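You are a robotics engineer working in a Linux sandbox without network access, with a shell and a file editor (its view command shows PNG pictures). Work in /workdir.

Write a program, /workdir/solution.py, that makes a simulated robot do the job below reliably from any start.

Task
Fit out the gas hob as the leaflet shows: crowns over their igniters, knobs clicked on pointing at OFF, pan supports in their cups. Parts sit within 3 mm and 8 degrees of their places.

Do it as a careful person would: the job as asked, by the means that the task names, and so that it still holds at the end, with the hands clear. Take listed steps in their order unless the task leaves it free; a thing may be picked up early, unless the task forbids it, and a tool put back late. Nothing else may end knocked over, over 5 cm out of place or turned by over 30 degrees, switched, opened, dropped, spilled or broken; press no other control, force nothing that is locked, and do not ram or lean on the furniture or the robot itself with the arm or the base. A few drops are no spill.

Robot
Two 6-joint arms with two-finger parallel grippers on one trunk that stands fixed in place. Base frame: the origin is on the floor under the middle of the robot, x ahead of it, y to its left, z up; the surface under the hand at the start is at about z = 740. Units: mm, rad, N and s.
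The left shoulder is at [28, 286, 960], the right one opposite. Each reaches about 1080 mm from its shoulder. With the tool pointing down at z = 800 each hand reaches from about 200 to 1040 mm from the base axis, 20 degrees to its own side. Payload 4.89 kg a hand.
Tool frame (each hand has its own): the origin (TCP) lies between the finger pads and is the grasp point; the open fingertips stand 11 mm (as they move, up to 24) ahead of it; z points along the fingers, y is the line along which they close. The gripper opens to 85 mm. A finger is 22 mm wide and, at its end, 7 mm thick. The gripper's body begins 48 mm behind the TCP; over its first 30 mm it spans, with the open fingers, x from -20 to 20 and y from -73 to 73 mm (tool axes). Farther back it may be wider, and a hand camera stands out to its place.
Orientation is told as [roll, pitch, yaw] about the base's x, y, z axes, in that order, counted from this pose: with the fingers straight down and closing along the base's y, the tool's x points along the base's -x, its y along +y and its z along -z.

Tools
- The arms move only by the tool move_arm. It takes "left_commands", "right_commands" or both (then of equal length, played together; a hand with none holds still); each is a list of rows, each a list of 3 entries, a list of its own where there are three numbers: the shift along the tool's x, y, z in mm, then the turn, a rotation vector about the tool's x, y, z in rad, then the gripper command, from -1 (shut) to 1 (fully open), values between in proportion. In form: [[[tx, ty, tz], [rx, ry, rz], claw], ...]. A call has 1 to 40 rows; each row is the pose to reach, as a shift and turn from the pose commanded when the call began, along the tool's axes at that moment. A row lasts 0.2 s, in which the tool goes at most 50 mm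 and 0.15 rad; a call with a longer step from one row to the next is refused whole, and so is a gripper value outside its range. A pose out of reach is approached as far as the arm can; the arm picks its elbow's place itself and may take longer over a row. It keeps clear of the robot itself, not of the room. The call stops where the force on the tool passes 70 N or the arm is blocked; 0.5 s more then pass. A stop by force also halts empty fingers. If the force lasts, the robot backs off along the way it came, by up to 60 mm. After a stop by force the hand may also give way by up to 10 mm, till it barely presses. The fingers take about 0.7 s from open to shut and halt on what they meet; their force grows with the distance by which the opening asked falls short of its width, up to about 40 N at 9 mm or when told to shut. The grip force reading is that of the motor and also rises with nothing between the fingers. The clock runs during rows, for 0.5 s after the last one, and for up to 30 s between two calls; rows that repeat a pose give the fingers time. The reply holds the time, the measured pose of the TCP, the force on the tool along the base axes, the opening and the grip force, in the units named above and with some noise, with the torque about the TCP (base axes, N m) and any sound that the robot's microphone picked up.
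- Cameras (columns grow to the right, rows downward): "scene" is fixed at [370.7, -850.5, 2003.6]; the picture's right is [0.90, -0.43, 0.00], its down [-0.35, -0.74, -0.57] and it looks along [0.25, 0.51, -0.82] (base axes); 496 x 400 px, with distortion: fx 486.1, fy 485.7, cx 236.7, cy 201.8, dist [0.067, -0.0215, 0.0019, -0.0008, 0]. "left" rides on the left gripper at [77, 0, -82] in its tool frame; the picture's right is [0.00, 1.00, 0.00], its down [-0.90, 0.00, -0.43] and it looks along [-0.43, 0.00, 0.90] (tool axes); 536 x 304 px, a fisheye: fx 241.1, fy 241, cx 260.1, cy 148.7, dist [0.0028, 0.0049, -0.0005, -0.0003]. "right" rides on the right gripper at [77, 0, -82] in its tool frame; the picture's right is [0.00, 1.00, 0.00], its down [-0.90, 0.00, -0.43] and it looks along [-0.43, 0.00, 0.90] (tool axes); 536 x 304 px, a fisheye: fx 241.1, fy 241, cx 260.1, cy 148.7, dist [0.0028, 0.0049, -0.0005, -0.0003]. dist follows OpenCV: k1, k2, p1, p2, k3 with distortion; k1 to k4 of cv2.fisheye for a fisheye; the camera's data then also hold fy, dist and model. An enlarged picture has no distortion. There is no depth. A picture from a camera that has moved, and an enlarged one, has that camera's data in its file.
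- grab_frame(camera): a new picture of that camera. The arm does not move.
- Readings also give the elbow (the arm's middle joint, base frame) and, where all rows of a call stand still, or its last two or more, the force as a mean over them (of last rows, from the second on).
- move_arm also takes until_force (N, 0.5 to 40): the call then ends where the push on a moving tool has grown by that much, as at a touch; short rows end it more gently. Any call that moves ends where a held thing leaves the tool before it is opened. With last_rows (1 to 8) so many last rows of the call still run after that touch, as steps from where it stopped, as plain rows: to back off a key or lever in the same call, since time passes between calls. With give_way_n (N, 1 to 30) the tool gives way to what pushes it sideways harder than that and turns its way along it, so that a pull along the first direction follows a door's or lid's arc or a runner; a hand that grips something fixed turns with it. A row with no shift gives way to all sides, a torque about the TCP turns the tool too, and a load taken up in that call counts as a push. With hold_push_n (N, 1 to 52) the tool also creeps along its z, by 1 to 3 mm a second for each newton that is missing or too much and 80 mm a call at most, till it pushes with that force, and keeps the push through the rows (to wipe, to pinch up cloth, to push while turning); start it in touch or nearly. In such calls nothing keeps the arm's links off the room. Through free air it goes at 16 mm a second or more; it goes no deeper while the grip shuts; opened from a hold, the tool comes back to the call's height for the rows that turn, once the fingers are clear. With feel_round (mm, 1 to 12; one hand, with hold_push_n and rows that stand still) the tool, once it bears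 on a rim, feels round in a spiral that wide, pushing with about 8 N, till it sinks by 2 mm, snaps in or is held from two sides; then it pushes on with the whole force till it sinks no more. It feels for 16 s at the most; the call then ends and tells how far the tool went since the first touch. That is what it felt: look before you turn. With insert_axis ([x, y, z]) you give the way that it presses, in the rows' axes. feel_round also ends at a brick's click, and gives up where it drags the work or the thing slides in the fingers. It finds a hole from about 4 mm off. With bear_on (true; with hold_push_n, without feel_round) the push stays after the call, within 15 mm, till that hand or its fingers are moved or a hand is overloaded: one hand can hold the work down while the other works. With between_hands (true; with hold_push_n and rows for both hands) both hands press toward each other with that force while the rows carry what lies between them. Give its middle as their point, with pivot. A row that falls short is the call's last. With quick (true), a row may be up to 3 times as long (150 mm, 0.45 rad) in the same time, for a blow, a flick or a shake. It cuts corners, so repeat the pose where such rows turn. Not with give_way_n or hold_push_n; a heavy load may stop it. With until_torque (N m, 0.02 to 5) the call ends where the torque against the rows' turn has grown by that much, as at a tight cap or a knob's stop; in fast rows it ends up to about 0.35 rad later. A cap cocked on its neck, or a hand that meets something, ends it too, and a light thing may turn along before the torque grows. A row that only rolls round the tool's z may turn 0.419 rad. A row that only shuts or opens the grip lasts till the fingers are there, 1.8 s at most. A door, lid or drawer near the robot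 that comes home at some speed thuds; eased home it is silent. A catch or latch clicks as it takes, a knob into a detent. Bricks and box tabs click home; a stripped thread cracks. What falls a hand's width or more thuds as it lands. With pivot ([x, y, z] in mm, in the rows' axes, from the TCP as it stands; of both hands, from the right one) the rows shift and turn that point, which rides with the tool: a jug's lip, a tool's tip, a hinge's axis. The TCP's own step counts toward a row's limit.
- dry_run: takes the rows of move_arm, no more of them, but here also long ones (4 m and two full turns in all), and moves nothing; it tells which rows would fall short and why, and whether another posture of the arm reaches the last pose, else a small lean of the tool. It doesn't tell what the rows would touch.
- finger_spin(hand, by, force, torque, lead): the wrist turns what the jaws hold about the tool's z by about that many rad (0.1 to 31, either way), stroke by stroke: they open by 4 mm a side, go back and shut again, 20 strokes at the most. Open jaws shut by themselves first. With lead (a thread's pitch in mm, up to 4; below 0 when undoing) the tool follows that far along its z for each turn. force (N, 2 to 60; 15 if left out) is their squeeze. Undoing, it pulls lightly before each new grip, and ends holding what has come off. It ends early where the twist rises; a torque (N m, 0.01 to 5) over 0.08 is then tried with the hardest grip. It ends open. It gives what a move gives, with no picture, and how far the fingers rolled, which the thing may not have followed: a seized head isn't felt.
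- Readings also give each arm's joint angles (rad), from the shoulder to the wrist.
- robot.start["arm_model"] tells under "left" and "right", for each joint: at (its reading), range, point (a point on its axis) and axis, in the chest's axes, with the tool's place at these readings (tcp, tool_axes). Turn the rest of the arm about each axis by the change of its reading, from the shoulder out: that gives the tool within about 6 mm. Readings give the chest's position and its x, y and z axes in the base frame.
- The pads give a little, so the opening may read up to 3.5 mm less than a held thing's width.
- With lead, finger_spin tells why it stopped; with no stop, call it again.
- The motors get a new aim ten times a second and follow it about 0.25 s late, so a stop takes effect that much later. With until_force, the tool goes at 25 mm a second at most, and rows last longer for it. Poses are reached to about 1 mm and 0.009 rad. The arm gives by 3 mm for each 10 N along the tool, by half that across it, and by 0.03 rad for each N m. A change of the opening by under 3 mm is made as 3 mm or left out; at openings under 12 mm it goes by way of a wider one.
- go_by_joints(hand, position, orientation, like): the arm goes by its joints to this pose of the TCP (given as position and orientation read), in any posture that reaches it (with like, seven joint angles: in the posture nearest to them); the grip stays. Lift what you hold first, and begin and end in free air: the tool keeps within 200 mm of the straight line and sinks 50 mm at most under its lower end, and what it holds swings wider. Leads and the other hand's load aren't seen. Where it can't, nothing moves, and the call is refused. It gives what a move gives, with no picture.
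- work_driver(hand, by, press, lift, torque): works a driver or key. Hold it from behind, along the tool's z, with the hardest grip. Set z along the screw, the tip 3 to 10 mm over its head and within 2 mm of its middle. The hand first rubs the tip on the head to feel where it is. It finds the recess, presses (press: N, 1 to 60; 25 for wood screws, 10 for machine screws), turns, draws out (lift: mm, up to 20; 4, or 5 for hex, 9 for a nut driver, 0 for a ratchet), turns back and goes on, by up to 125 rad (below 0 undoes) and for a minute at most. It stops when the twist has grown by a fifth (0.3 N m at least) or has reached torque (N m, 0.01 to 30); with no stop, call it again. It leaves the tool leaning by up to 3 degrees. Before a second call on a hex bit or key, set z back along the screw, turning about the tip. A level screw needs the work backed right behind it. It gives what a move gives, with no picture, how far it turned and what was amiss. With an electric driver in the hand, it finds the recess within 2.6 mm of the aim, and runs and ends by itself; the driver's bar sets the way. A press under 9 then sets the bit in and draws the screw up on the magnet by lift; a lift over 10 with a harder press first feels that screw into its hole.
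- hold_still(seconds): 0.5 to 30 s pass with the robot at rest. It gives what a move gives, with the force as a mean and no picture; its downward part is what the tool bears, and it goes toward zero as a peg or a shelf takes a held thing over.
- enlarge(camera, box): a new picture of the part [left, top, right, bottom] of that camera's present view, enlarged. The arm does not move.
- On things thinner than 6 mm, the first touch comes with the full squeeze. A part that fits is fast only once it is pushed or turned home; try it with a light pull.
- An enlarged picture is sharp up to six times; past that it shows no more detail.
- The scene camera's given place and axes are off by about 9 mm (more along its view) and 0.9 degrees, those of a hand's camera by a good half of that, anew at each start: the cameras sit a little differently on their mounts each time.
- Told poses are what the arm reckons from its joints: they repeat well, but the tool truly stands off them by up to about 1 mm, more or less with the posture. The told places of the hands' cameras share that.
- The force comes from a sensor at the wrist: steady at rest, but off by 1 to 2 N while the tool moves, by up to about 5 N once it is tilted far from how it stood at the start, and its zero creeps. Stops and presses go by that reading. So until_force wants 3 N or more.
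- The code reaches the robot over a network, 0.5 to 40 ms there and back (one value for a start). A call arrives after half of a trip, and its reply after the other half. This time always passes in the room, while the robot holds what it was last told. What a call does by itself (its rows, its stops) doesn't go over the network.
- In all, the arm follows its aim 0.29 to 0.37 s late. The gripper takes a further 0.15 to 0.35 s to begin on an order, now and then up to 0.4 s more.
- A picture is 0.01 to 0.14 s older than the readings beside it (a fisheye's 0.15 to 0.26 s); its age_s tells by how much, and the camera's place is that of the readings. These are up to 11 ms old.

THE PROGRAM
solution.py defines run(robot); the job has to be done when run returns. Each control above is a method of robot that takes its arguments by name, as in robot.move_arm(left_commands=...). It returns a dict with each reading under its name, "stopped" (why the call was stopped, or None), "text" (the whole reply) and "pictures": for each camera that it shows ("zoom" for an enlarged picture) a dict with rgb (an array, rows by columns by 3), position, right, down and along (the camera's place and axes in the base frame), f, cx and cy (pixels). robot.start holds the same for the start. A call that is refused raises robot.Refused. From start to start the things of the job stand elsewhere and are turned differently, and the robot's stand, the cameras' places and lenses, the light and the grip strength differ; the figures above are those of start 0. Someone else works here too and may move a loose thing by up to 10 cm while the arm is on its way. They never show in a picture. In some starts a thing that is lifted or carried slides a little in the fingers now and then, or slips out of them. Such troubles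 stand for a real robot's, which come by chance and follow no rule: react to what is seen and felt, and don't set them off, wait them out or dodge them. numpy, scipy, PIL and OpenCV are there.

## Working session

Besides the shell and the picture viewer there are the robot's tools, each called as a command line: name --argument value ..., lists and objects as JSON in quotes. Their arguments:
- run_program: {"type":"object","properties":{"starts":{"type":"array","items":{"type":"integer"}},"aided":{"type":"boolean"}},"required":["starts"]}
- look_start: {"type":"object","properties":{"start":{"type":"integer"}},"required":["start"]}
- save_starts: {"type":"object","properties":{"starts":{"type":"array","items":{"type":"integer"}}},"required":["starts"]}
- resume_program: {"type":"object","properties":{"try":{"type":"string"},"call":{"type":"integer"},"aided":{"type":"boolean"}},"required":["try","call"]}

Start 0 reads:
time: 0.0
left_position: [534.7, 167.4, 1065.8]
left_orientation: [0.0, -0.002, -0.002]
left_ft_force: [0.0, 0.0, 0.0]
left_wrist_torque: [0.0, 0.0, 0.0]
left_width: 85.0
left_grasp_force: 0.1
left_joint angles: [0.237, 0.084, 0.0, 1.682, 1.766, 1.571, 0.236]
left_elbow: [93.0, 405.0, 1383.9]
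right_position: [663.7, -251.3, 1009.5]
right_orientation: [0.0, 0.0, 0.0]
right_ft_force: [0.0, 0.0, 0.0]
right_wrist_torque: [0.0, 0.0, 0.0]
right_width: 85.0
right_grasp_force: 0.1
right_joint angles: [0.058, 0.326, 0.0, 1.531, 1.859, 1.571, 0.058]
right_elbow: [196.3, -404.9, 1363.0]
chest position: [0.1, -0.2, 959.9]
chest axes: [[1.0, -0.0002, 0.0], [0.0002, 1.0, 0.0], [0.0, 0.0, 1.0]]
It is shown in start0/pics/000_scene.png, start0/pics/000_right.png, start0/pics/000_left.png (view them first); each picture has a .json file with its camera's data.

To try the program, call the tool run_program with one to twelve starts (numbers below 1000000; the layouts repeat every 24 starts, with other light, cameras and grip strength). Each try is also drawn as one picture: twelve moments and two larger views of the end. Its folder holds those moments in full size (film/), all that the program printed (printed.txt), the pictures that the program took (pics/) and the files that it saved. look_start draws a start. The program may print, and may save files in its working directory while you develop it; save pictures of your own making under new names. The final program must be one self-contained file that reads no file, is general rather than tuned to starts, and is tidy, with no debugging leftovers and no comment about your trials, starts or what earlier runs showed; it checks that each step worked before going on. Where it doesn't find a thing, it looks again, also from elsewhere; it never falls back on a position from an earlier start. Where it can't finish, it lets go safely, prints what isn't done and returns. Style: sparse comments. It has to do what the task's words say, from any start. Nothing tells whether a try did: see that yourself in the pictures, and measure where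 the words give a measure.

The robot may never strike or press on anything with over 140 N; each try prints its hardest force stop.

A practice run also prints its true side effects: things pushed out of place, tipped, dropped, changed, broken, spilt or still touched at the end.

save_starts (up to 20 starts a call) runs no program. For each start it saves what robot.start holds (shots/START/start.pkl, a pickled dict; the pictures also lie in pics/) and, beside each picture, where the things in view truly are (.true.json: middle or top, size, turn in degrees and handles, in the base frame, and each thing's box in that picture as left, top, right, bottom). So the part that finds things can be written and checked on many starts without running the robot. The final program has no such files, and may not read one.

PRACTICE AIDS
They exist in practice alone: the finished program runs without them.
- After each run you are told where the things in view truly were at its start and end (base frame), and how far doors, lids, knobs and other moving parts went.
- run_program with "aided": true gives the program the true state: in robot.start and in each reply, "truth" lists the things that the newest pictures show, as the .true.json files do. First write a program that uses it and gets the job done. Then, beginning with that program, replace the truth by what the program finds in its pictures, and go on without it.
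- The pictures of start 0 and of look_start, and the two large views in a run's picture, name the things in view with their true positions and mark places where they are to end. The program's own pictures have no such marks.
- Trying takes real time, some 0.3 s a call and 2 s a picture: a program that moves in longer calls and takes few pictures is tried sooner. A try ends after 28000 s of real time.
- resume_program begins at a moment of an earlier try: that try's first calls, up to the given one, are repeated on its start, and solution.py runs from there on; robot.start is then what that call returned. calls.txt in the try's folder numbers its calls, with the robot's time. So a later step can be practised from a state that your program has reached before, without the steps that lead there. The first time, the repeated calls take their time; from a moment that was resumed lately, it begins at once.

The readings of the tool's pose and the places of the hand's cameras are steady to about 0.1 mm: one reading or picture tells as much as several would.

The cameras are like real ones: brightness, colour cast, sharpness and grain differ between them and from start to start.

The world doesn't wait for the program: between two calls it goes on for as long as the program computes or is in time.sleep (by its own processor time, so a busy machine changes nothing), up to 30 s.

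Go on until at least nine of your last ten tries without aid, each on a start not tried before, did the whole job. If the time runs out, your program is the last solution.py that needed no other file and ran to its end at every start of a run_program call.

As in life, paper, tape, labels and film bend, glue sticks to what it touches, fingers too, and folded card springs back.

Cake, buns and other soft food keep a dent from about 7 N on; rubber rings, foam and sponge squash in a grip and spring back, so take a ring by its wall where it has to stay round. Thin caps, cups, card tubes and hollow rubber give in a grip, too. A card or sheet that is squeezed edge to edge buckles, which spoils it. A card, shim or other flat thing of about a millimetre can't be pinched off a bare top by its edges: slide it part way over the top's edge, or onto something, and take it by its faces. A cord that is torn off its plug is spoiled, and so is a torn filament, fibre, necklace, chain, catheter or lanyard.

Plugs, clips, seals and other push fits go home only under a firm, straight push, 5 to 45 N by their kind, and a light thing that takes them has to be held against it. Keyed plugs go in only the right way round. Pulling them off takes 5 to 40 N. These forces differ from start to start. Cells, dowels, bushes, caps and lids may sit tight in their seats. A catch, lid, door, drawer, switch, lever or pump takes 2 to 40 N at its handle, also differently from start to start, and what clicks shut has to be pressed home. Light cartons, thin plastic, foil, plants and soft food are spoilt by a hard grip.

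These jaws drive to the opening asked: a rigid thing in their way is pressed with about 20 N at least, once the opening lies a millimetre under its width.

```bash
cd /workdir; ls -laR . | head -50; cat start0/pics/*.json; nproc; python3 -V; python3 -c "import cv2, scipy, numpy; print(cv2.__version__, scipy.__version__, numpy.__version__)"
```

```text
.:
total 16
drwxr-xr-x  4 agent agent 4096 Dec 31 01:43 .
drwxr-xr-x 22 root  root  4096 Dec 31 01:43 ..
drwxr-xr-x  2 agent agent 4096 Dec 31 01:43 pics
drwxr-xr-x  3 agent agent 4096 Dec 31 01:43 start0

./pics:
total 8
drwxr-xr-x 2 agent agent 4096 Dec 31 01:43 .
drwxr-xr-x 4 agent agent 4096 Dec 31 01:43 ..

./start0:
total 12
drwxr-xr-x 3 agent agent 4096 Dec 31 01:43 .
drwxr-xr-x 4 agent agent 4096 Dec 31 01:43 ..
drwxr-xr-x 2 agent agent 4096 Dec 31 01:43 pics

./start0/pics:
total 844
drwxr-xr-x 2 agent agent   4096 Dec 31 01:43 .
drwxr-xr-x 3 agent agent   4096 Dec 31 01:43 ..
-rw-r--r-- 1 agent agent    272 Jan  1  1970 000_left.json
-rw-r--r-- 1 agent agent 268180 Jan  1  1970 000_left.png
-rw-r--r-- 1 agent agent    273 Jan  1  1970 000_right.json
-rw-r--r-- 1 agent agent 257216 Jan  1  1970 000_right.png
-rw-r--r-- 1 agent agent    274 Jan  1  1970 000_scene.json
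-rw-r--r-- 1 agent agent 314467 Jan  1  1970 000_scene.png
{"position": [456.6, 168.1, 1146.8], "right": [0.0013, 1.0, -0.0013], "down": [0.9027, -0.0007, 0.4302], "along": [0.4302, -0.0017, -0.9027], "f": 241.1, "cx": 260.1, "cy": 148.7, "fy": 241.0, "dist": [0.0028, 0.0049, -0.0005, -0.0003], "model": "fisheye", "age_s": 0.207}{"position": [587.0, -251.7, 1091.7], "right": [0.0008, 1.0, -0.0003], "down": [0.9032, -0.0006, 0.4292], "along": [0.4292, -0.0006, -0.9032], "f": 241.1, "cx": 260.1, "cy": 148.7, "fy": 241.0, "dist": [0.0028, 0.0049, -0.0005, -0.0003], "model": "fisheye", "age_s": 0.156}{"position": [370.7, -850.5, 2003.6], "right": [0.9022, -0.4313, 0.0], "down": [-0.3543, -0.7412, -0.5702], "along": [0.2459, 0.5144, -0.8215], "f": 486.1, "cx": 236.7, "cy": 201.8, "fy": 485.7, "dist": [0.067, -0.0215, 0.0019, -0.0008, 0], "model": "radial", "age_s": 0.03}2
Python 3.13.15
4.12.0 1.16.1 2.3.5
```

View /workdir/start0/pics/000_scene.png

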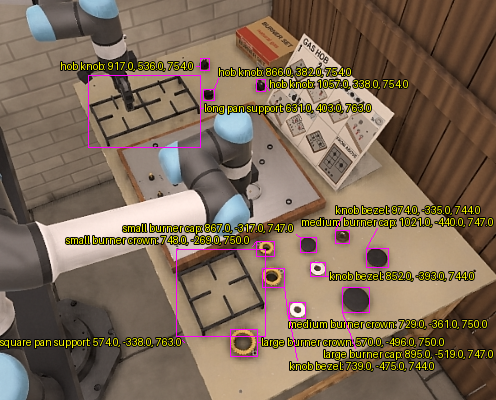

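View /workdir/start0/pics/000_right.png

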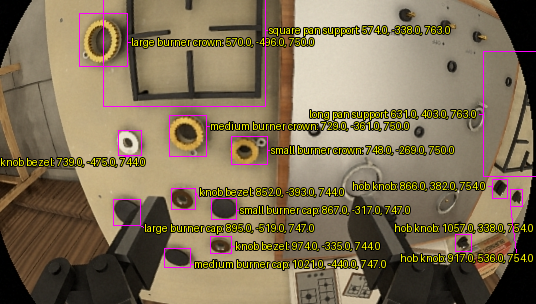

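View /workdir/start0/pics/000_left.png

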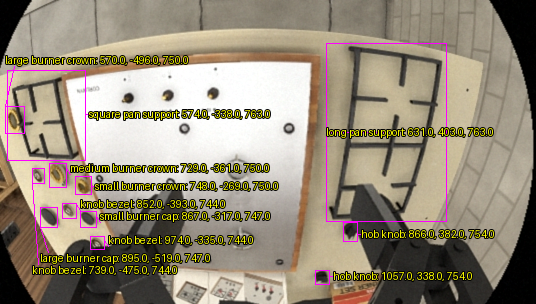

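save_starts --starts '[0,1,2,3,4,5,6,7,8,9,10,11,12,13,14,15,16,17,18,19]'

```text
shots/0: start.pkl, pics/000_scene.true.json, pics/000_right.true.json, pics/000_left.true.json
shots/1: start.pkl, pics/000_scene.true.json, pics/000_right.true.json, pics/000_left.true.json
shots/2: start.pkl, pics/000_scene.true.json, pics/000_right.true.json, pics/000_left.true.json
shots/3: start.pkl, pics/000_scene.true.json, pics/000_right.true.json, pics/000_left.true.json
shots/4: start.pkl, pics/000_scene.true.json, pics/000_right.true.json, pics/000_left.true.json
shots/5: start.pkl, pics/000_scene.true.json, pics/000_right.true.json, pics/000_left.true.json
shots/6: start.pkl, pics/000_scene.true.json, pics/000_right.true.json, pics/000_left.true.json
shots/7: start.pkl, pics/000_scene.true.json, pics/000_right.true.json, pics/000_left.true.json
shots/8: start.pkl, pics/000_scene.true.json, pics/000_right.true.json, pics/000_left.true.json
shots/9: start.pkl, pics/000_scene.true.json, pics/000_right.true.json, pics/000_left.true.json
shots/10: start.pkl, pics/000_scene.true.json, pics/000_right.true.json, pics/000_left.true.json
shots/11: start.pkl, pics/000_scene.true.json, pics/000_right.true.json, pics/000_left.true.json
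shots/12: start.pkl, pics/000_scene.true.json, pics/000_right.true.json, pics/000_left.true.json
shots/13: start.pkl, pics/000_scene.true.json, pics/000_right.true.json, pics/000_left.true.json
shots/14: start.pkl, pics/000_scene.true.json, pics/000_right.true.json, pics/000_left.true.json
shots/15: start.pkl, pics/000_scene.true.json, pics/000_right.true.json, pics/000_left.true.json
shots/16: start.pkl, pics/000_scene.true.json, pics/000_right.true.json, pics/000_left.true.json
shots/17: start.pkl, pics/000_scene.true.json, pics/000_right.true.json, pics/000_left.true.json
shots/18: start.pkl, pics/000_scene.true.json, pics/000_right.true.json, pics/000_left.true.json
shots/19: start.pkl, pics/000_scene.true.json, pics/000_right.true.json, pics/000_left.true.json
```

```bash
cd /workdir; ls -R shots | head -30; cat shots/0/pics/*scene*.true.json; python3 -c "
import pickle
d=pickle.load(open('shots/0/start.pkl','rb'))
for k,v in d.items():
    if k!='pictures': print(k,':',v)
for k,v in d['pictures'].items(): print(k,{a:(b if a!='rgb' else b.shape) for a,b in v.items()})
"
```

```text
shots:
0
1
10
11
12
13
14
15
16
17
18
19
2
3
4
5
6
7
8
9

shots/0:
pics
start.pkl

shots/0/pics:
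000_left.json
000_left.png
000_left.true.json
{"time_s": 0.0, "things": [{"name": "small burner crown", "centre": [748.0, -269.0, 750.0], "size": [41.0, 55.0, 20.0], "yaw": -154.0, "tilt": 0, "foot_top_z": [740.0, 760.0], "box": [256, 241, 274, 256]}, {"name": "small burner cap", "centre": [867.0, -317.0, 747.0], "size": [46.0, 46.0, 14.0], "yaw": -68.0, "tilt": 0, "foot_top_z": [740.0, 754.0], "box": [300, 237, 316, 252]}, {"name": "medium burner crown", "centre": [729.0, -361.0, 750.0], "size": [52.0, 67.0, 20.0], "yaw": 98.0, "tilt": 0, "foot_top_z": [740.0, 760.0], "box": [262, 268, 284, 287]}, {"name": "medium burner cap", "centre": [1021.0, -440.0, 747.0], "size": [58.0, 58.0, 14.0], "yaw": -167.0, "tilt": 0, "foot_top_z": [740.0, 754.0], "box": [366, 248, 388, 267]}, {"name": "large burner crown", "centre": [570.0, -496.0, 750.0], "size": [64.0, 79.0, 20.0], "yaw": 23.0, "tilt": 0, "foot_top_z": [740.0, 760.0], "box": [230, 329, 257, 356]}, {"name": "large burner cap", "centre": [895.0, -519.0, 747.0], "size": [70.0, 70.0, 14.0], "yaw": 106.0, "tilt": 0, "foot_top_z": [740.0, 754.0], "box": [342, 287, 369, 312]}, {"name": "knob bezel", "centre": [974.0, -335.0, 744.0], "size": [41.0, 41.0, 8.0], "yaw": 141.0, "tilt": 0, "foot_top_z": [740.0, 748.0], "box": [335, 230, 349, 243]}, {"name": "knob bezel", "centre": [852.0, -393.0, 744.0], "size": [41.0, 41.0, 8.0], "yaw": 30.0, "tilt": 0, "foot_top_z": [740.0, 748.0], "box": [310, 262, 325, 276]}, {"name": "knob bezel", "centre": [739.0, -475.0, 744.0], "size": [41.0, 41.0, 8.0], "yaw": -112.0, "tilt": 0, "foot_top_z": [740.0, 748.0], "box": [289, 302, 305, 318]}, {"name": "long pan support", "centre": [631.0, 403.0, 763.0], "size": [181.0, 342.0, 47.0], "yaw": -90.0, "tilt": 0, "foot_top_z": [740.0, 787.0], "box": [88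, 75, 200, 147]}, {"name": "square pan support", "centre": [574.0, -338.0, 763.0], "size": [181.0, 181.0, 47.0], "yaw": -91.0, "tilt": 0, "foot_top_z": [740.0, 787.0], "box": [176, 249, 265, 336]}, {"name": "hob knob", "centre": [1057.0, 338.0, 754.0], "size": [35.0, 35.0, 28.0], "yaw": 169.0, "tilt": 0, "foot_top_z": [740.0, 768.0], "box": [256, 79, 265, 91]}, {"name": "hob knob", "centre": [866.0, 382.0, 754.0], "size": [35.0, 35.0, 28.0], "yaw": -102.0, "tilt": 0, "foot_top_z": [740.0, 768.0], "box": [203, 89, 214, 100]}, {"name": "hob knob", "centre": [917.0, 536.0, 754.0], "size": [35.0, 35.0, 28.0], "yaw": -46.0, "tilt": 0, "foot_top_z": [740.0, 768.0], "box": [200, 58, 209, 70]}]}stopped : None
text : time: 0.0
left_position: [534.7, 167.4, 1065.8]
left_orientation: [0.0, -0.002, -0.002]
left_ft_force: [0.0, 0.0, 0.0]
left_wrist_torque: [0.0, 0.0, 0.0]
left_width: 85.0
left_grasp_force: 0.1
left_joint angles: [0.237, 0.084, 0.0, 1.682, 1.766, 1.571, 0.236]
left_elbow: [93.0, 405.0, 1383.9]
right_position: [663.7, -251.3, 1009.5]
right_orientation: [0.0, 0.0, 0.0]
right_ft_force: [0.0, 0.0, 0.0]
right_wrist_torque: [0.0, 0.0, 0.0]
right_width: 85.0
right_grasp_force: 0.1
right_joint angles: [0.058, 0.326, 0.0, 1.531, 1.859, 1.571, 0.058]
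right_elbow: [196.3, -404.9, 1363.0]
chest position: [0.1, -0.2, 959.9]
chest axes: [[1.0, -0.0002, 0.0], [0.0002, 1.0, 0.0], [0.0, 0.0, 1.0]]
time : 0.0
left_position : [534.7, 167.4, 1065.8]
left_orientation : [0.0, -0.002, -0.002]
left_ft_force : [0.0, 0.0, 0.0]
left_wrist_torque : [0.0, 0.0, 0.0]
left_width : 85.0
left_grasp_force : 0.1
left_joint angles : [0.237, 0.084, 0.0, 1.682, 1.766, 1.571, 0.236]
left_elbow : [93.0, 405.0, 1383.9]
right_position : [663.7, -251.3, 1009.5]
right_orientation : [0.0, 0.0, 0.0]
right_ft_force : [0.0, 0.0, 0.0]
right_wrist_torque : [0.0, 0.0, 0.0]
right_width : 85.0
right_grasp_force : 0.1
right_joint angles : [0.058, 0.326, 0.0, 1.531, 1.859, 1.571, 0.058]
right_elbow : [196.3, -404.9, 1363.0]
chest position : [0.1, -0.2, 959.9]
chest axes : [[1.0, -0.0002, 0.0], [0.0002, 1.0, 0.0], [0.0, 0.0, 1.0]]
arm_model : {'left': {'at': [0.23667, 0.08378, 0.0, 1.6818, 1.76715, 1.57045, 0.23597], 'range': [[-2.96706, 2.96706], [-1.65806, 1.95477], [0.0, 0.0], [0.03491, 2.86234], [-1.15192, 4.76475], [-2.96706, 2.96706], [-3.05433, 3.05433]], 'point': [[60.0, 420.0, 0.0], [27.6, 285.8, 0.0], [27.6, 285.8, 0.0], [93.0, 404.8, 423.5], [466.8, 314.7, 347.6], [437.0, 191.2, 347.6], [534.4, 167.7, 247.7]], 'axis': [[0.0, 0.0, -1.0], [0.2345, 0.9721, 0.0], [0.0, 0.0, 0.0], [0.2345, 0.9721, 0.0], [-0.2345, -0.9721, 0.0], [0.9721, -0.2345, 0.0014], [-0.0013, 0.0007, 1.0]], 'slides': [False, False, False, False, False, False, False], 'tcp': [534.6, 167.6, 105.7], 'tool_axes': [[-1.0, 0.0007, -0.0013], [0.0007, 1.0, -0.0007], [0.0013, -0.0007, -1.0]]}, 'right': {'at': [0.05707, 0.32673, 0.0, 1.531, 1.8579, 1.57062, 0.05725], 'range': [[-2.96706, 2.96706], [-1.65806, 1.95477], [0.0, 0.0], [0.03491, 2.86234], [-1.15192, 4.76475], [-2.96706, 2.96706], [-3.05433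, 3.05433]], 'point': [[60.0, -420.0, 0.0], [52.1, -282.2, 0.0], [52.1, -282.2, 0.0], [195.8, -405.2, 402.5], [571.1, -383.8, 291.6], [563.9, -257.0, 291.6], [663.8, -251.3, 191.6]], 'axis': [[0.0, 0.0, 1.0], [-0.057, 0.9984, 0.0], [0.0, 0.0, 0.0], [-0.057, 0.9984, 0.0], [0.057, -0.9984, 0.0], [-0.9984, -0.057, -0.0002], [0.0002, 0.0001, -1.0]], 'slides': [False, False, False, False, False, False, False], 'tcp': [663.8, -251.3, 49.5], 'tool_axes': [[-1.0, 0.0002, -0.0002], [0.0002, 1.0, 0.0001], [0.0002, 0.0001, -1.0]]}}
scene {'position': array([ 370.7, -850.5, 2003.6]), 'right': array([ 0.9022, -0.4313,  0.    ]), 'down': array([-0.3543, -0.7412, -0.5702]), 'along': array([ 0.2459,  0.5144, -0.8215]), 'f': 486.1, 'cx': 236.7, 'cy': 201.8, 'fy': 485.7, 'dist': array([ 0.067 , -0.0215,  0.0019, -0.0008,  0.    ]), 'model': 'radial', 'age_s': 0.03, 'rgb': (400, 496, 3)}
right {'position': array([ 587. , -251.7, 1091.7]), 'right': array([ 8.e-04,  1.e+00, -3.e-04]), 'down': array([ 9.032e-01, -6.000e-04,  4.292e-01]), 'along': array([ 4.292e-01, -6.000e-04, -9.032e-01]), 'f': 241.1, 'cx': 260.1, 'cy': 148.7, 'fy': 241.0, 'dist': array([ 0.0028,  0.0049, -0.0005, -0.0003]), 'model': 'fisheye', 'age_s': 0.156, 'rgb': (304, 536, 3)}
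left {'position': array([ 456.6,  168.1, 1146.8]), 'right': array([ 0.0013,  1.    , -0.0013]), 'down': array([ 9.027e-01, -7.000e-04,  4.302e-01]), 'along': array([ 0.4302, -0.0017, -0.9027]), 'f': 241.1, 'cx': 260.1, 'cy': 148.7, 'fy': 241.0, 'dist': array([ 0.0028,  0.0049, -0.0005, -0.0003]), 'model': 'fisheye', 'age_s': 0.207, 'rgb': (304, 536, 3)}
```

save_starts --starts '[20,21,22,23,24,25,26,27,28,29,30,31,32,33,34,35,36,37,38,39]'

```text
shots/20: start.pkl, pics/000_scene.true.json, pics/000_right.true.json, pics/000_left.true.json
shots/21: start.pkl, pics/000_scene.true.json, pics/000_right.true.json, pics/000_left.true.json
shots/22: start.pkl, pics/000_scene.true.json, pics/000_right.true.json, pics/000_left.true.json
shots/23: start.pkl, pics/000_scene.true.json, pics/000_right.true.json, pics/000_left.true.json
shots/24: start.pkl, pics/000_scene.true.json, pics/000_right.true.json, pics/000_left.true.json
shots/25: start.pkl, pics/000_scene.true.json, pics/000_right.true.json, pics/000_left.true.json
shots/26: start.pkl, pics/000_scene.true.json, pics/000_right.true.json, pics/000_left.true.json
shots/27: start.pkl, pics/000_scene.true.json, pics/000_right.true.json, pics/000_left.true.json
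shots/28: start.pkl, pics/000_scene.true.json, pics/000_right.true.json, pics/000_left.true.json
shots/29: start.pkl, pics/000_scene.true.json, pics/000_right.true.json, pics/000_left.true.json
shots/30: start.pkl, pics/000_scene.true.json, pics/000_right.true.json, pics/000_left.true.json
shots/31: start.pkl, pics/000_scene.true.json, pics/000_right.true.json, pics/000_left.true.json
shots/32: start.pkl, pics/000_scene.true.json, pics/000_right.true.json, pics/000_left.true.json
shots/33: start.pkl, pics/000_scene.true.json, pics/000_right.true.json, pics/000_left.true.json
shots/34: start.pkl, pics/000_scene.true.json, pics/000_right.true.json, pics/000_left.true.json
shots/35: start.pkl, pics/000_scene.true.json, pics/000_right.true.json, pics/000_left.true.json
shots/36: start.pkl, pics/000_scene.true.json, pics/000_right.true.json, pics/000_left.true.json
shots/37: start.pkl, pics/000_scene.true.json, pics/000_right.true.json, pics/000_left.true.json
shots/38: start.pkl, pics/000_scene.true.json, pics/000_right.true.json, pics/000_left.true.json
shots/39: start.pkl, pics/000_scene.true.json, pics/000_right.true.json, pics/000_left.true.json
```

```bash
cd /workdir; mkdir -p v; python3 -c "
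import pickle,numpy as np,cv2
for g in range(2):
  ims=[]
  for s in range(g*12,g*12+12):
    try:
      d=pickle.load(open(f'shots/{s}/start.pkl','rb'))
      im=d['pictures']['scene']['rgb'].copy()
    except Exception as e: im=np.zeros((400,496,3),np.uint8)
    cv2.putText(im,str(s),(5,25),0,0.9,(255,255,0),2)
    ims.append(cv2.resize(im,(496,400)))
  M=np.vstack([np.hstack(ims[i*4:i*4+4]) for i in range(3)])
  cv2.imwrite(f'v/scenes{g}.png',M[...,::-1])
"; ls -la pics; ls /workdir/shots/0/pics
```

```text
total 8
drwxr-xr-x 2 agent agent 4096 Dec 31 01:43 .
drwxr-xr-x 6 agent agent 4096 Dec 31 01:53 ..
000_left.json
000_left.png
000_left.true.json
000_right.json
000_right.png
000_right.true.json
000_scene.json
000_scene.png
000_scene.true.json
```

View /workdir/v/scenes0.png

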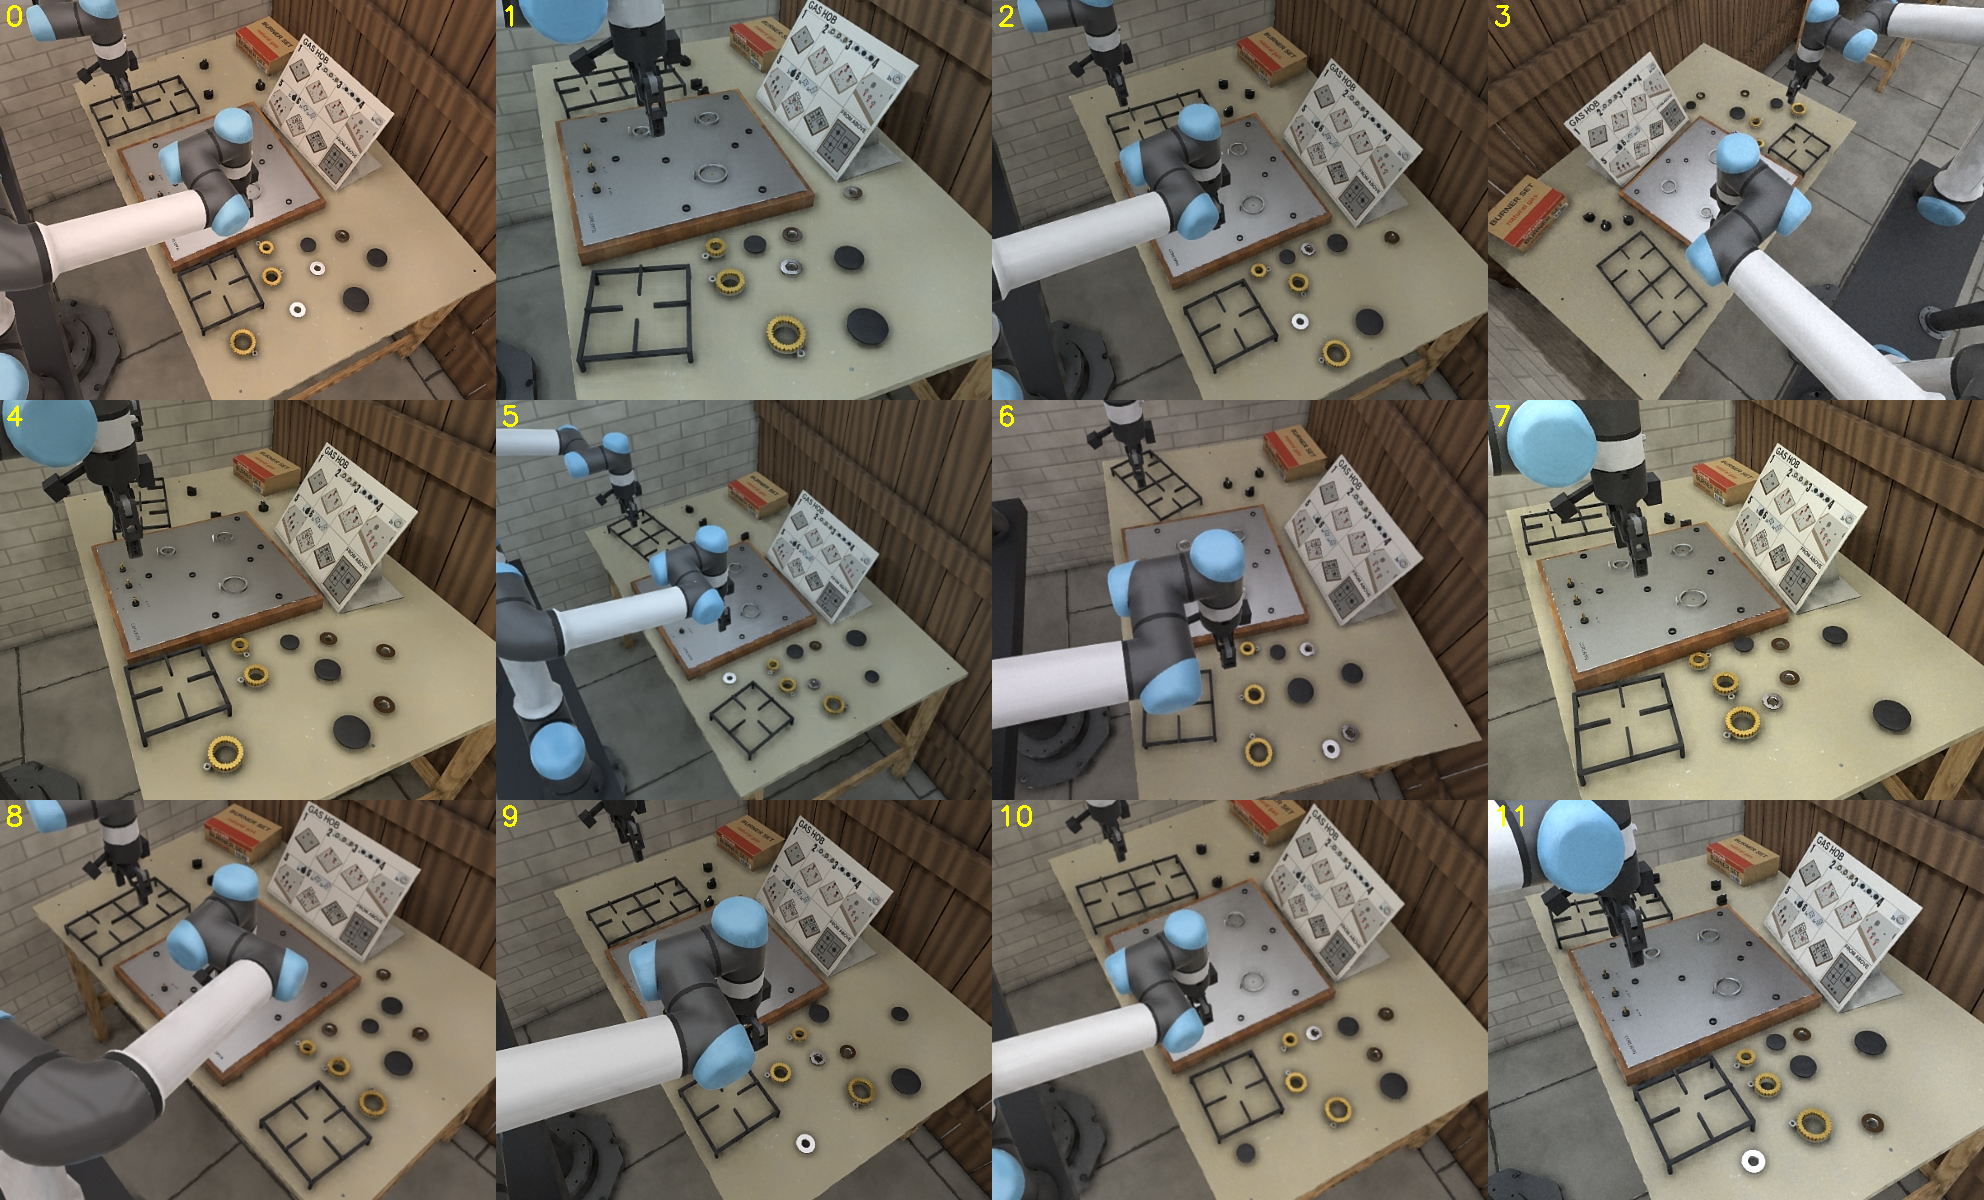

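```bash
cd /workdir; python3 -c "
import json,glob,pickle,numpy as np
for s in range(26):
    T={}
    for f in glob.glob(f'shots/{s}/pics/*.true.json'):
        for t in json.load(open(f))['things']:
            T[(t['name'],tuple(t['centre']))]=t
    d=pickle.load(open(f'shots/{s}/start.pkl','rb'))
    print(s,len(T),'L',d['left_position'],d['left_orientation'],'R',d['right_position'],d['right_orientation'],d['chest position'])
    print('   ',' '.join('%s(%d,%d,%d,%d)'%(''.join(w[0] for w in k[0].split())+k[0][-1],*k[1],t['yaw']) for k,t in sorted(T.items())))
"

```

```text
0 14 L [534.7, 167.4, 1065.8] [0.0, -0.002, -0.002] R [663.7, -251.3, 1009.5] [0.0, 0.0, 0.0] [0.1, -0.2, 959.9]
    hkb(866,382,754,-102) hkb(917,536,754,-46) hkb(1057,338,754,169) kbl(739,-475,744,-112) kbl(852,-393,744,30) kbl(974,-335,744,141) lbcp(895,-519,747,106) lbcn(570,-496,750,23) lpst(631,403,763,-90) mbcp(1021,-440,747,-167) mbcn(729,-361,750,98) sbcp(867,-317,747,-68) sbcn(748,-269,750,-154) spst(574,-338,763,-91)
1 14 L [592.1, 248.6, 1012.5] [-0.002, 0.0, -0.002] R [646.8, -244.7, 1066.2] [0.0, 0.002, -0.002] [0.1, -0.0, 960.1]
    hkb(891,362,754,-85) hkb(895,304,754,118) hkb(901,516,754,20) kbl(861,-370,744,163) kbl(899,-293,744,-34) kbl(1086,-219,744,139) lbcp(928,-534,747,127) lbcn(788,-511,750,13) lpst(674,402,763,-85) mbcp(977,-388,747,-2) mbcn(729,-364,750,-125) sbcp(815,-293,747,5) sbcn(731,-281,750,-67) spst(562,-383,763,165)
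2 14 L [530.8, 179.4, 1106.0] [0.0, 0.0, -0.002] R [595.9, -231.4, 1049.1] [0.0, 0.002, -0.002] [0.0, -0.1, 960.2]
    hkb(914,325,754,103) hkb(960,462,754,54) hkb(1022,373,754,-126) kbl(742,-454,744,-106) kbl(874,-278,744,162) kbl(1107,-349,744,93) lbcp(899,-533,747,138) lbcn(769,-566,750,-94) lpst(687,370,763,-93) mbcp(957,-297,747,17) mbcn(791,-367,750,-6) sbcp(807,-274,747,-4) sbcn(720,-282,750,80) spst(574,-385,763,-88)
3 14 L [523.2, 199.6, 1070.3] [-0.005, -0.004, -0.002] R [635.5, -345.3, 1010.7] [0.002, 0.0, -0.004] [-0.1, 0.1, 959.9]
    hkb(892,302,754,-89) hkb(939,366,754,56) hkb(1010,376,754,156) kbl(817,-255,744,20) kbl(922,-473,744,169) kbl(1072,-338,744,132) lbcp(879,-353,747,83) lbcn(673,-526,750,-158) lpst(663,424,763,-99) mbcp(773,-508,747,146) mbcn(783,-362,750,-13) sbcp(1069,-265,747,97) sbcn(712,-273,750,43) spst(561,-340,763,-96)
4 14 L [670.8, 395.7, 1066.9] [0.0, 0.0, 0.0] R [532.1, -175.4, 1113.1] [0.002, -0.002, -0.002] [0.1, -0.2, 960.0]
    hkb(878,605,754,-135) hkb(894,401,754,-114) hkb(1068,394,754,-8) kbl(935,-227,744,11) kbl(938,-428,744,-15) kbl(1033,-312,744,89) lbcp(840,-454,747,-177) lbcn(592,-402,750,-79) lpst(678,554,763,168) mbcp(881,-307,747,28) mbcn(721,-261,750,-98) sbcp(845,-201,747,-11) sbcn(731,-176,750,9) spst(556,-234,763,-92)
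5 14 L [527.5, 287.5, 1036.5] [-0.002, -0.004, 0.0] R [552.9, -280.9, 1066.0] [0.0, 0.0, 0.0] [-0.1, 0.0, 960.0]
    hkb(883,579,754,24) hkb(890,468,754,101) hkb(1000,303,754,-80) kbl(601,-283,744,0) kbl(825,-433,744,-1) kbl(920,-307,744,45) lbcp(1059,-349,747,20) lbcn(835,-533,750,59) lpst(646,461,763,-167) mbcp(844,-296,747,-97) mbcn(744,-407,750,-6) sbcp(1003,-500,747,97) sbcn(741,-317,750,-51) spst(582,-451,763,-168)
6 14 L [589.6, 218.1, 1100.9] [-0.002, 0.0, 0.0] R [686.3, -274.0, 1052.9] [0.0, 0.0, 0.0] [-0.1, 0.1, 959.9]
    hkb(891,515,754,-180) hkb(961,453,754,116) hkb(1025,546,754,6) kbl(914,-474,744,10) kbl(952,-207,744,-122) kbl(975,-449,744,-97) lbcp(890,-318,747,-162) lbcn(736,-435,750,-174) lpst(625,553,763,-155) mbcp(1044,-304,747,-61) mbcn(758,-302,750,-95) sbcp(865,-197,747,162) sbcn(790,-170,750,83) spst(567,-290,763,-98)
7 14 L [611.8, 315.4, 1092.1] [0.0, 0.0, 0.0] R [609.9, -257.0, 1087.9] [0.0, 0.0, 0.0] [0.0, -0.1, 960.0]
    hkb(764,617,754,173) hkb(902,416,754,-155) hkb(935,356,754,72) kbl(825,-371,744,-177) kbl(888,-333,744,-91) kbl(924,-237,744,155) lbcp(1014,-499,747,-166) lbcn(738,-396,750,-75) lpst(642,477,763,-93) mbcp(1053,-267,747,106) mbcn(757,-300,750,-6) sbcp(848,-204,747,-154) sbcn(740,-209,750,110) spst(546,-306,763,81)
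8 14 L [526.0, 195.8, 1091.9] [0.0, -0.001, 0.0] R [540.5, -150.1, 1045.0] [0.0, -0.002, 0.0] [0.2, 0.1, 959.9]
    hkb(870,361,754,-68) hkb(951,443,754,-90) hkb(966,542,754,-103) kbl(804,-227,744,62) kbl(974,-389,744,83) kbl(1062,-193,744,-1) lbcp(857,-410,747,-79) lbcn(724,-438,750,131) lpst(634,454,763,-88) mbcp(989,-282,747,-103) mbcn(726,-318,750,-130) sbcp(892,-289,747,131) sbcn(712,-226,750,-170) spst(560,-405,763,175)
9 14 L [632.7, 222.6, 1099.9] [0.0, 0.0, 0.002] R [598.5, -347.1, 1043.3] [0.0, 0.0, 0.0] [-0.1, -0.1, 959.8]
    hkb(882,306,754,134) hkb(939,387,754,113) hkb(975,478,754,55) kbl(661,-536,744,176) kbl(823,-379,744,-113) kbl(903,-405,744,139) lbcp(969,-545,747,-113) lbcn(848,-511,750,-61) lpst(666,369,763,-88) mbcp(914,-270,747,180) mbcn(706,-361,750,-114) sbcp(1104,-389,747,109) sbcn(815,-296,750,-107) spst(556,-364,763,-89)
10 14 L [579.8, 224.1, 1069.5] [0.0, 0.0, 0.0] R [565.4, -256.8, 1002.9] [0.0, 0.001, 0.002] [-0.0, -0.0, 959.9]
    hkb(888,262,754,-74) hkb(908,416,754,-110) hkb(1046,300,754,90) kbl(870,-346,744,94) kbl(978,-474,744,-41) kbl(1078,-388,744,144) lbcp(968,-568,747,-69) lbcn(798,-563,750,-50) lpst(640,328,763,-93) mbcp(963,-372,747,-2) mbcn(748,-441,750,-176) sbcp(549,-543,747,-177) sbcn(792,-340,750,-67) spst(595,-407,763,-92)
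11 14 L [581.2, 243.1, 1018.9] [0.0, 0.0, 0.0] R [530.4, -181.3, 1098.3] [0.0, 0.0, -0.001] [-0.1, 0.1, 960.1]
    hkb(859,609,754,81) hkb(999,373,754,-76) hkb(1026,468,754,-97) kbl(626,-442,744,100) kbl(869,-485,744,64) kbl(885,-233,744,-177) lbcp(1006,-328,747,123) lbcn(758,-434,750,-124) lpst(647,441,763,-95) mbcp(831,-311,747,-162) mbcn(729,-314,750,-125) sbcp(818,-226,747,-81) sbcn(725,-238,750,-76) spst(572,-300,763,-90)
12 14 L [436.7, 540.8, 1027.2] [0.0, 0.0, 0.0] R [381.7, 69.9, 1110.7] [0.002, 0.0, 0.0] [-0.1, -0.1, 959.8]
    hkb(718,949,754,-71) hkb(805,738,754,46) hkb(854,798,754,-83) kbl(672,-99,744,-150) kbl(857,-81,744,-105) kbl(976,93,744,50) lbcp(814,64,747,-117) lbcn(525,-116,750,23) lpst(507,792,763,-90) mbcp(698,3,747,-85) mbcn(597,12,750,94) sbcp(683,80,747,-67) sbcn(607,113,750,152) spst(411,61,763,-87)
13 14 L [580.7, 223.1, 1087.9] [0.0, 0.0, 0.0] R [679.7, -346.8, 1043.4] [0.0, 0.0, 0.0] [0.0, -0.1, 959.9]
    hkb(971,281,754,51) hkb(976,390,754,68) hkb(976,481,754,179) kbl(871,-278,744,-36) kbl(951,-297,744,84) kbl(1071,-340,744,65) lbcp(1098,-221,747,-87) lbcn(787,-549,750,-59) lpst(705,413,763,96) mbcp(917,-532,747,-60) mbcn(804,-368,750,-118) sbcp(720,-393,747,77) sbcn(700,-296,750,37) spst(558,-366,763,178)
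14 14 L [543.2, 140.0, 1089.1] [0.0, 0.0, 0.0] R [559.0, -396.4, 1088.3] [-0.002, 0.0, 0.003] [-0.0, 0.0, 960.0]
    hkb(923,401,754,-96) hkb(981,306,754,152) hkb(1003,235,754,81) kbl(901,-482,744,-125) kbl(902,-401,744,161) kbl(991,-387,744,122) lbcp(814,-557,747,14) lbcn(592,-605,750,-49) lpst(653,357,763,-93) mbcp(822,-428,747,-77) mbcn(719,-420,750,-103) sbcp(803,-317,747,162) sbcn(704,-322,750,28) spst(563,-433,763,-88)
15 14 L [620.2, 219.1, 1084.5] [0.0, -0.001, 0.0] R [677.6, -316.4, 1027.1] [0.0, 0.0, 0.002] [0.1, 0.1, 960.1]
    hkb(879,488,754,-53) hkb(916,404,754,-123) hkb(973,279,754,-107) kbl(842,-308,744,-129) kbl(1040,-549,744,-129) kbl(1107,-288,744,153) lbcp(853,-606,747,-107) lbcn(743,-586,750,-123) lpst(656,374,763,-91) mbcp(928,-392,747,-90) mbcn(797,-462,750,-5) sbcp(955,-305,747,50) sbcn(753,-335,750,163) spst(561,-441,763,-87)
16 14 L [554.3, 231.0, 1043.8] [0.0, -0.002, 0.0] R [684.4, -380.2, 1021.4] [-0.001, -0.002, 0.0] [0.1, -0.0, 960.0]
    hkb(823,237,754,66) hkb(899,342,754,-63) hkb(997,386,754,3) kbl(851,-564,744,-119) kbl(1001,-520,744,-168) kbl(1035,-362,744,87) lbcp(826,-397,747,96) lbcn(755,-544,750,149) lpst(680,371,763,-88) mbcp(919,-449,747,-58) mbcn(711,-426,750,-155) sbcp(916,-361,747,-94) sbcn(839,-307,750,-110) spst(547,-412,763,90)
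17 14 L [519.3, 212.2, 1027.0] [0.0, 0.0, 0.0] R [565.1, -313.4, 1088.4] [0.0, 0.0, -0.002] [0.0, 0.0, 960.0]
    hkb(816,389,754,106) hkb(956,297,754,-143) hkb(1035,324,754,-135) kbl(879,-385,744,164) kbl(1045,-384,744,-63) kbl(1099,-495,744,-102) lbcp(876,-558,747,85) lbcn(772,-606,750,60) lpst(617,403,763,155) mbcp(851,-459,747,-96) mbcn(733,-425,750,-116) sbcp(601,-526,747,-127) sbcn(717,-345,750,-74) spst(564,-385,763,-89)
18 14 L [590.2, 189.2, 1016.7] [0.0, -0.002, 0.0] R [643.8, -359.8, 1044.9] [-0.004, -0.002, 0.002] [0.2, 0.2, 959.8]
    hkb(767,454,754,28) hkb(877,213,754,-28) hkb(958,427,754,-117) kbl(858,-459,744,-42) kbl(975,-555,744,-134) kbl(1044,-577,744,-4) lbcp(822,-591,747,-178) lbcn(632,-645,750,-82) lpst(653,319,763,-90) mbcp(966,-389,747,69) mbcn(750,-464,750,-107) sbcp(850,-375,747,55) sbcn(750,-375,750,-144) spst(557,-483,763,-87)
19 14 L [597.3, 289.7, 1059.5] [0.0, 0.0, 0.0] R [567.5, -300.0, 1052.2] [0.001, 0.0, -0.002] [0.1, -0.1, 960.0]
    hkb(825,320,754,95) hkb(900,564,754,164) hkb(947,386,754,153) kbl(854,-309,744,-164) kbl(973,-458,744,-132) kbl(999,-307,744,147) lbcp(848,-518,747,104) lbcn(598,-511,750,103) lpst(607,460,763,-1) mbcp(882,-387,747,-75) mbcn(753,-328,750,165) sbcp(1057,-390,747,37) sbcn(759,-248,750,76) spst(576,-348,763,-2)
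20 14 L [536.0, 163.8, 1014.5] [-0.002, -0.002, 0.0] R [690.4, -322.6, 1017.5] [0.0, 0.0, 0.0] [0.1, 0.1, 960.0]
    hkb(926,497,754,-71) hkb(962,314,754,44) hkb(1066,252,754,-169) kbl(933,-482,744,75) kbl(943,-324,744,142) kbl(1081,-337,744,-104) lbcp(848,-580,747,69) lbcn(713,-603,750,-72) lpst(638,323,763,-92) mbcp(846,-452,747,-85) mbcn(760,-466,750,-152) sbcp(834,-335,747,-104) sbcn(726,-336,750,-75) spst(569,-447,763,-87)
21 14 L [641.6, 251.3, 1070.7] [0.0, 0.0, 0.0] R [659.8, -344.4, 1066.1] [0.0, 0.0, 0.0] [-0.0, 0.0, 959.9]
    hkb(890,539,754,173) hkb(950,370,754,80) hkb(1049,287,754,87) kbl(831,-352,744,90) kbl(906,-525,744,83) kbl(917,-421,744,-177) lbcp(1042,-257,747,143) lbcn(722,-423,750,-38) lpst(643,447,763,-90) mbcp(932,-254,747,-78) mbcn(713,-316,750,-126) sbcp(812,-278,747,-92) sbcn(737,-233,750,-65) spst(562,-286,763,-92)
22 14 L [647.2, 249.7, 1068.0] [0.002, 0.002, 0.0] R [672.4, -287.6, 1033.4] [0.0, 0.0, 0.0] [0.1, -0.2, 960.0]
    hkb(872,444,754,179) hkb(962,398,754,63) hkb(1056,286,754,-51) kbl(936,-394,744,-11) kbl(942,-305,744,-14) kbl(970,-233,744,76) lbcp(858,-502,747,106) lbcn(635,-454,750,29) lpst(639,478,763,68) mbcp(1040,-344,747,103) mbcn(834,-313,750,-149) sbcp(863,-215,747,-102) sbcn(730,-199,750,72) spst(572,-300,763,-90)
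23 14 L [602.4, 170.3, 1092.8] [0.0, 0.0, 0.0] R [586.8, -264.9, 1101.8] [0.0, 0.0, -0.002] [0.1, -0.0, 960.1]
    hkb(799,383,754,62) hkb(881,313,754,149) hkb(981,399,754,-154) kbl(608,-535,744,65) kbl(1038,-314,744,-137) kbl(1083,-402,744,-96) lbcp(923,-569,747,99) lbcn(745,-585,750,162) lpst(585,418,763,-177) mbcp(824,-442,747,-83) mbcn(715,-436,750,75) sbcp(816,-342,747,-158) sbcn(704,-339,750,-68) spst(547,-384,763,-89)
24 14 L [522.4, 203.1, 1050.9] [0.0, 0.0, 0.0] R [520.8, -207.9, 1079.5] [0.0, 0.0, 0.0] [-0.0, 0.1, 959.9]
    hkb(866,382,754,-102) hkb(917,536,754,-46) hkb(1057,338,754,169) kbl(739,-475,744,-112) kbl(852,-393,744,30) kbl(974,-335,744,141) lbcp(895,-519,747,106) lbcn(570,-496,750,23) lpst(631,403,763,-90) mbcp(1021,-440,747,-167) mbcn(729,-361,750,98) sbcp(867,-317,747,-68) sbcn(748,-269,750,-154) spst(574,-338,763,-91)
25 14 L [536.0, 164.1, 1007.0] [0.0, -0.002, -0.002] R [626.3, -359.7, 1074.7] [-0.004, -0.002, 0.0] [-0.0, -0.0, 960.0]
    hkb(891,362,754,-85) hkb(895,304,754,118) hkb(901,516,754,20) kbl(861,-370,744,163) kbl(899,-293,744,-34) kbl(1086,-219,744,139) lbcp(928,-534,747,127) lbcn(788,-511,750,13) lpst(674,402,763,-85) mbcp(977,-388,747,-2) mbcn(729,-364,750,-125) sbcp(815,-293,747,5) sbcn(731,-281,750,-67) spst(562,-383,763,165)
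```

look_start --start 1

```text
time: 0.0
left_position: [592.1, 248.6, 1012.5]
left_orientation: [-0.002, 0.0, -0.002]
left_ft_force: [0.0, 0.0, 0.0]
left_wrist_torque: [0.0, 0.0, 0.0]
left_width: 85.0
left_grasp_force: 0.0
left_joint angles: [0.068, 0.168, 0.0, 1.726, 1.895, 1.569, 0.066]
left_elbow: [130.1, 408.0, 1378.9]
right_position: [646.8, -244.7, 1066.2]
right_orientation: [0.0, 0.002, -0.002]
right_ft_force: [0.0, 0.0, 0.0]
right_wrist_torque: [0.0, 0.0, 0.0]
right_width: 85.0
right_grasp_force: 0.0
right_joint angles: [0.07, 0.264, 0.0, 1.466, 1.728, 1.571, 0.072]
right_elbow: [169.9, -405.1, 1370.0]
chest position: [0.1, -0.0, 960.1]
chest axes: [[1.0, -0.0002, 0.0], [0.0002, 1.0, 0.0], [0.0, 0.0, 1.0]]
pictures: runs/003_start1/pics/000_scene.png, runs/003_start1/pics/000_right.png, runs/003_start1/pics/000_left.png
```

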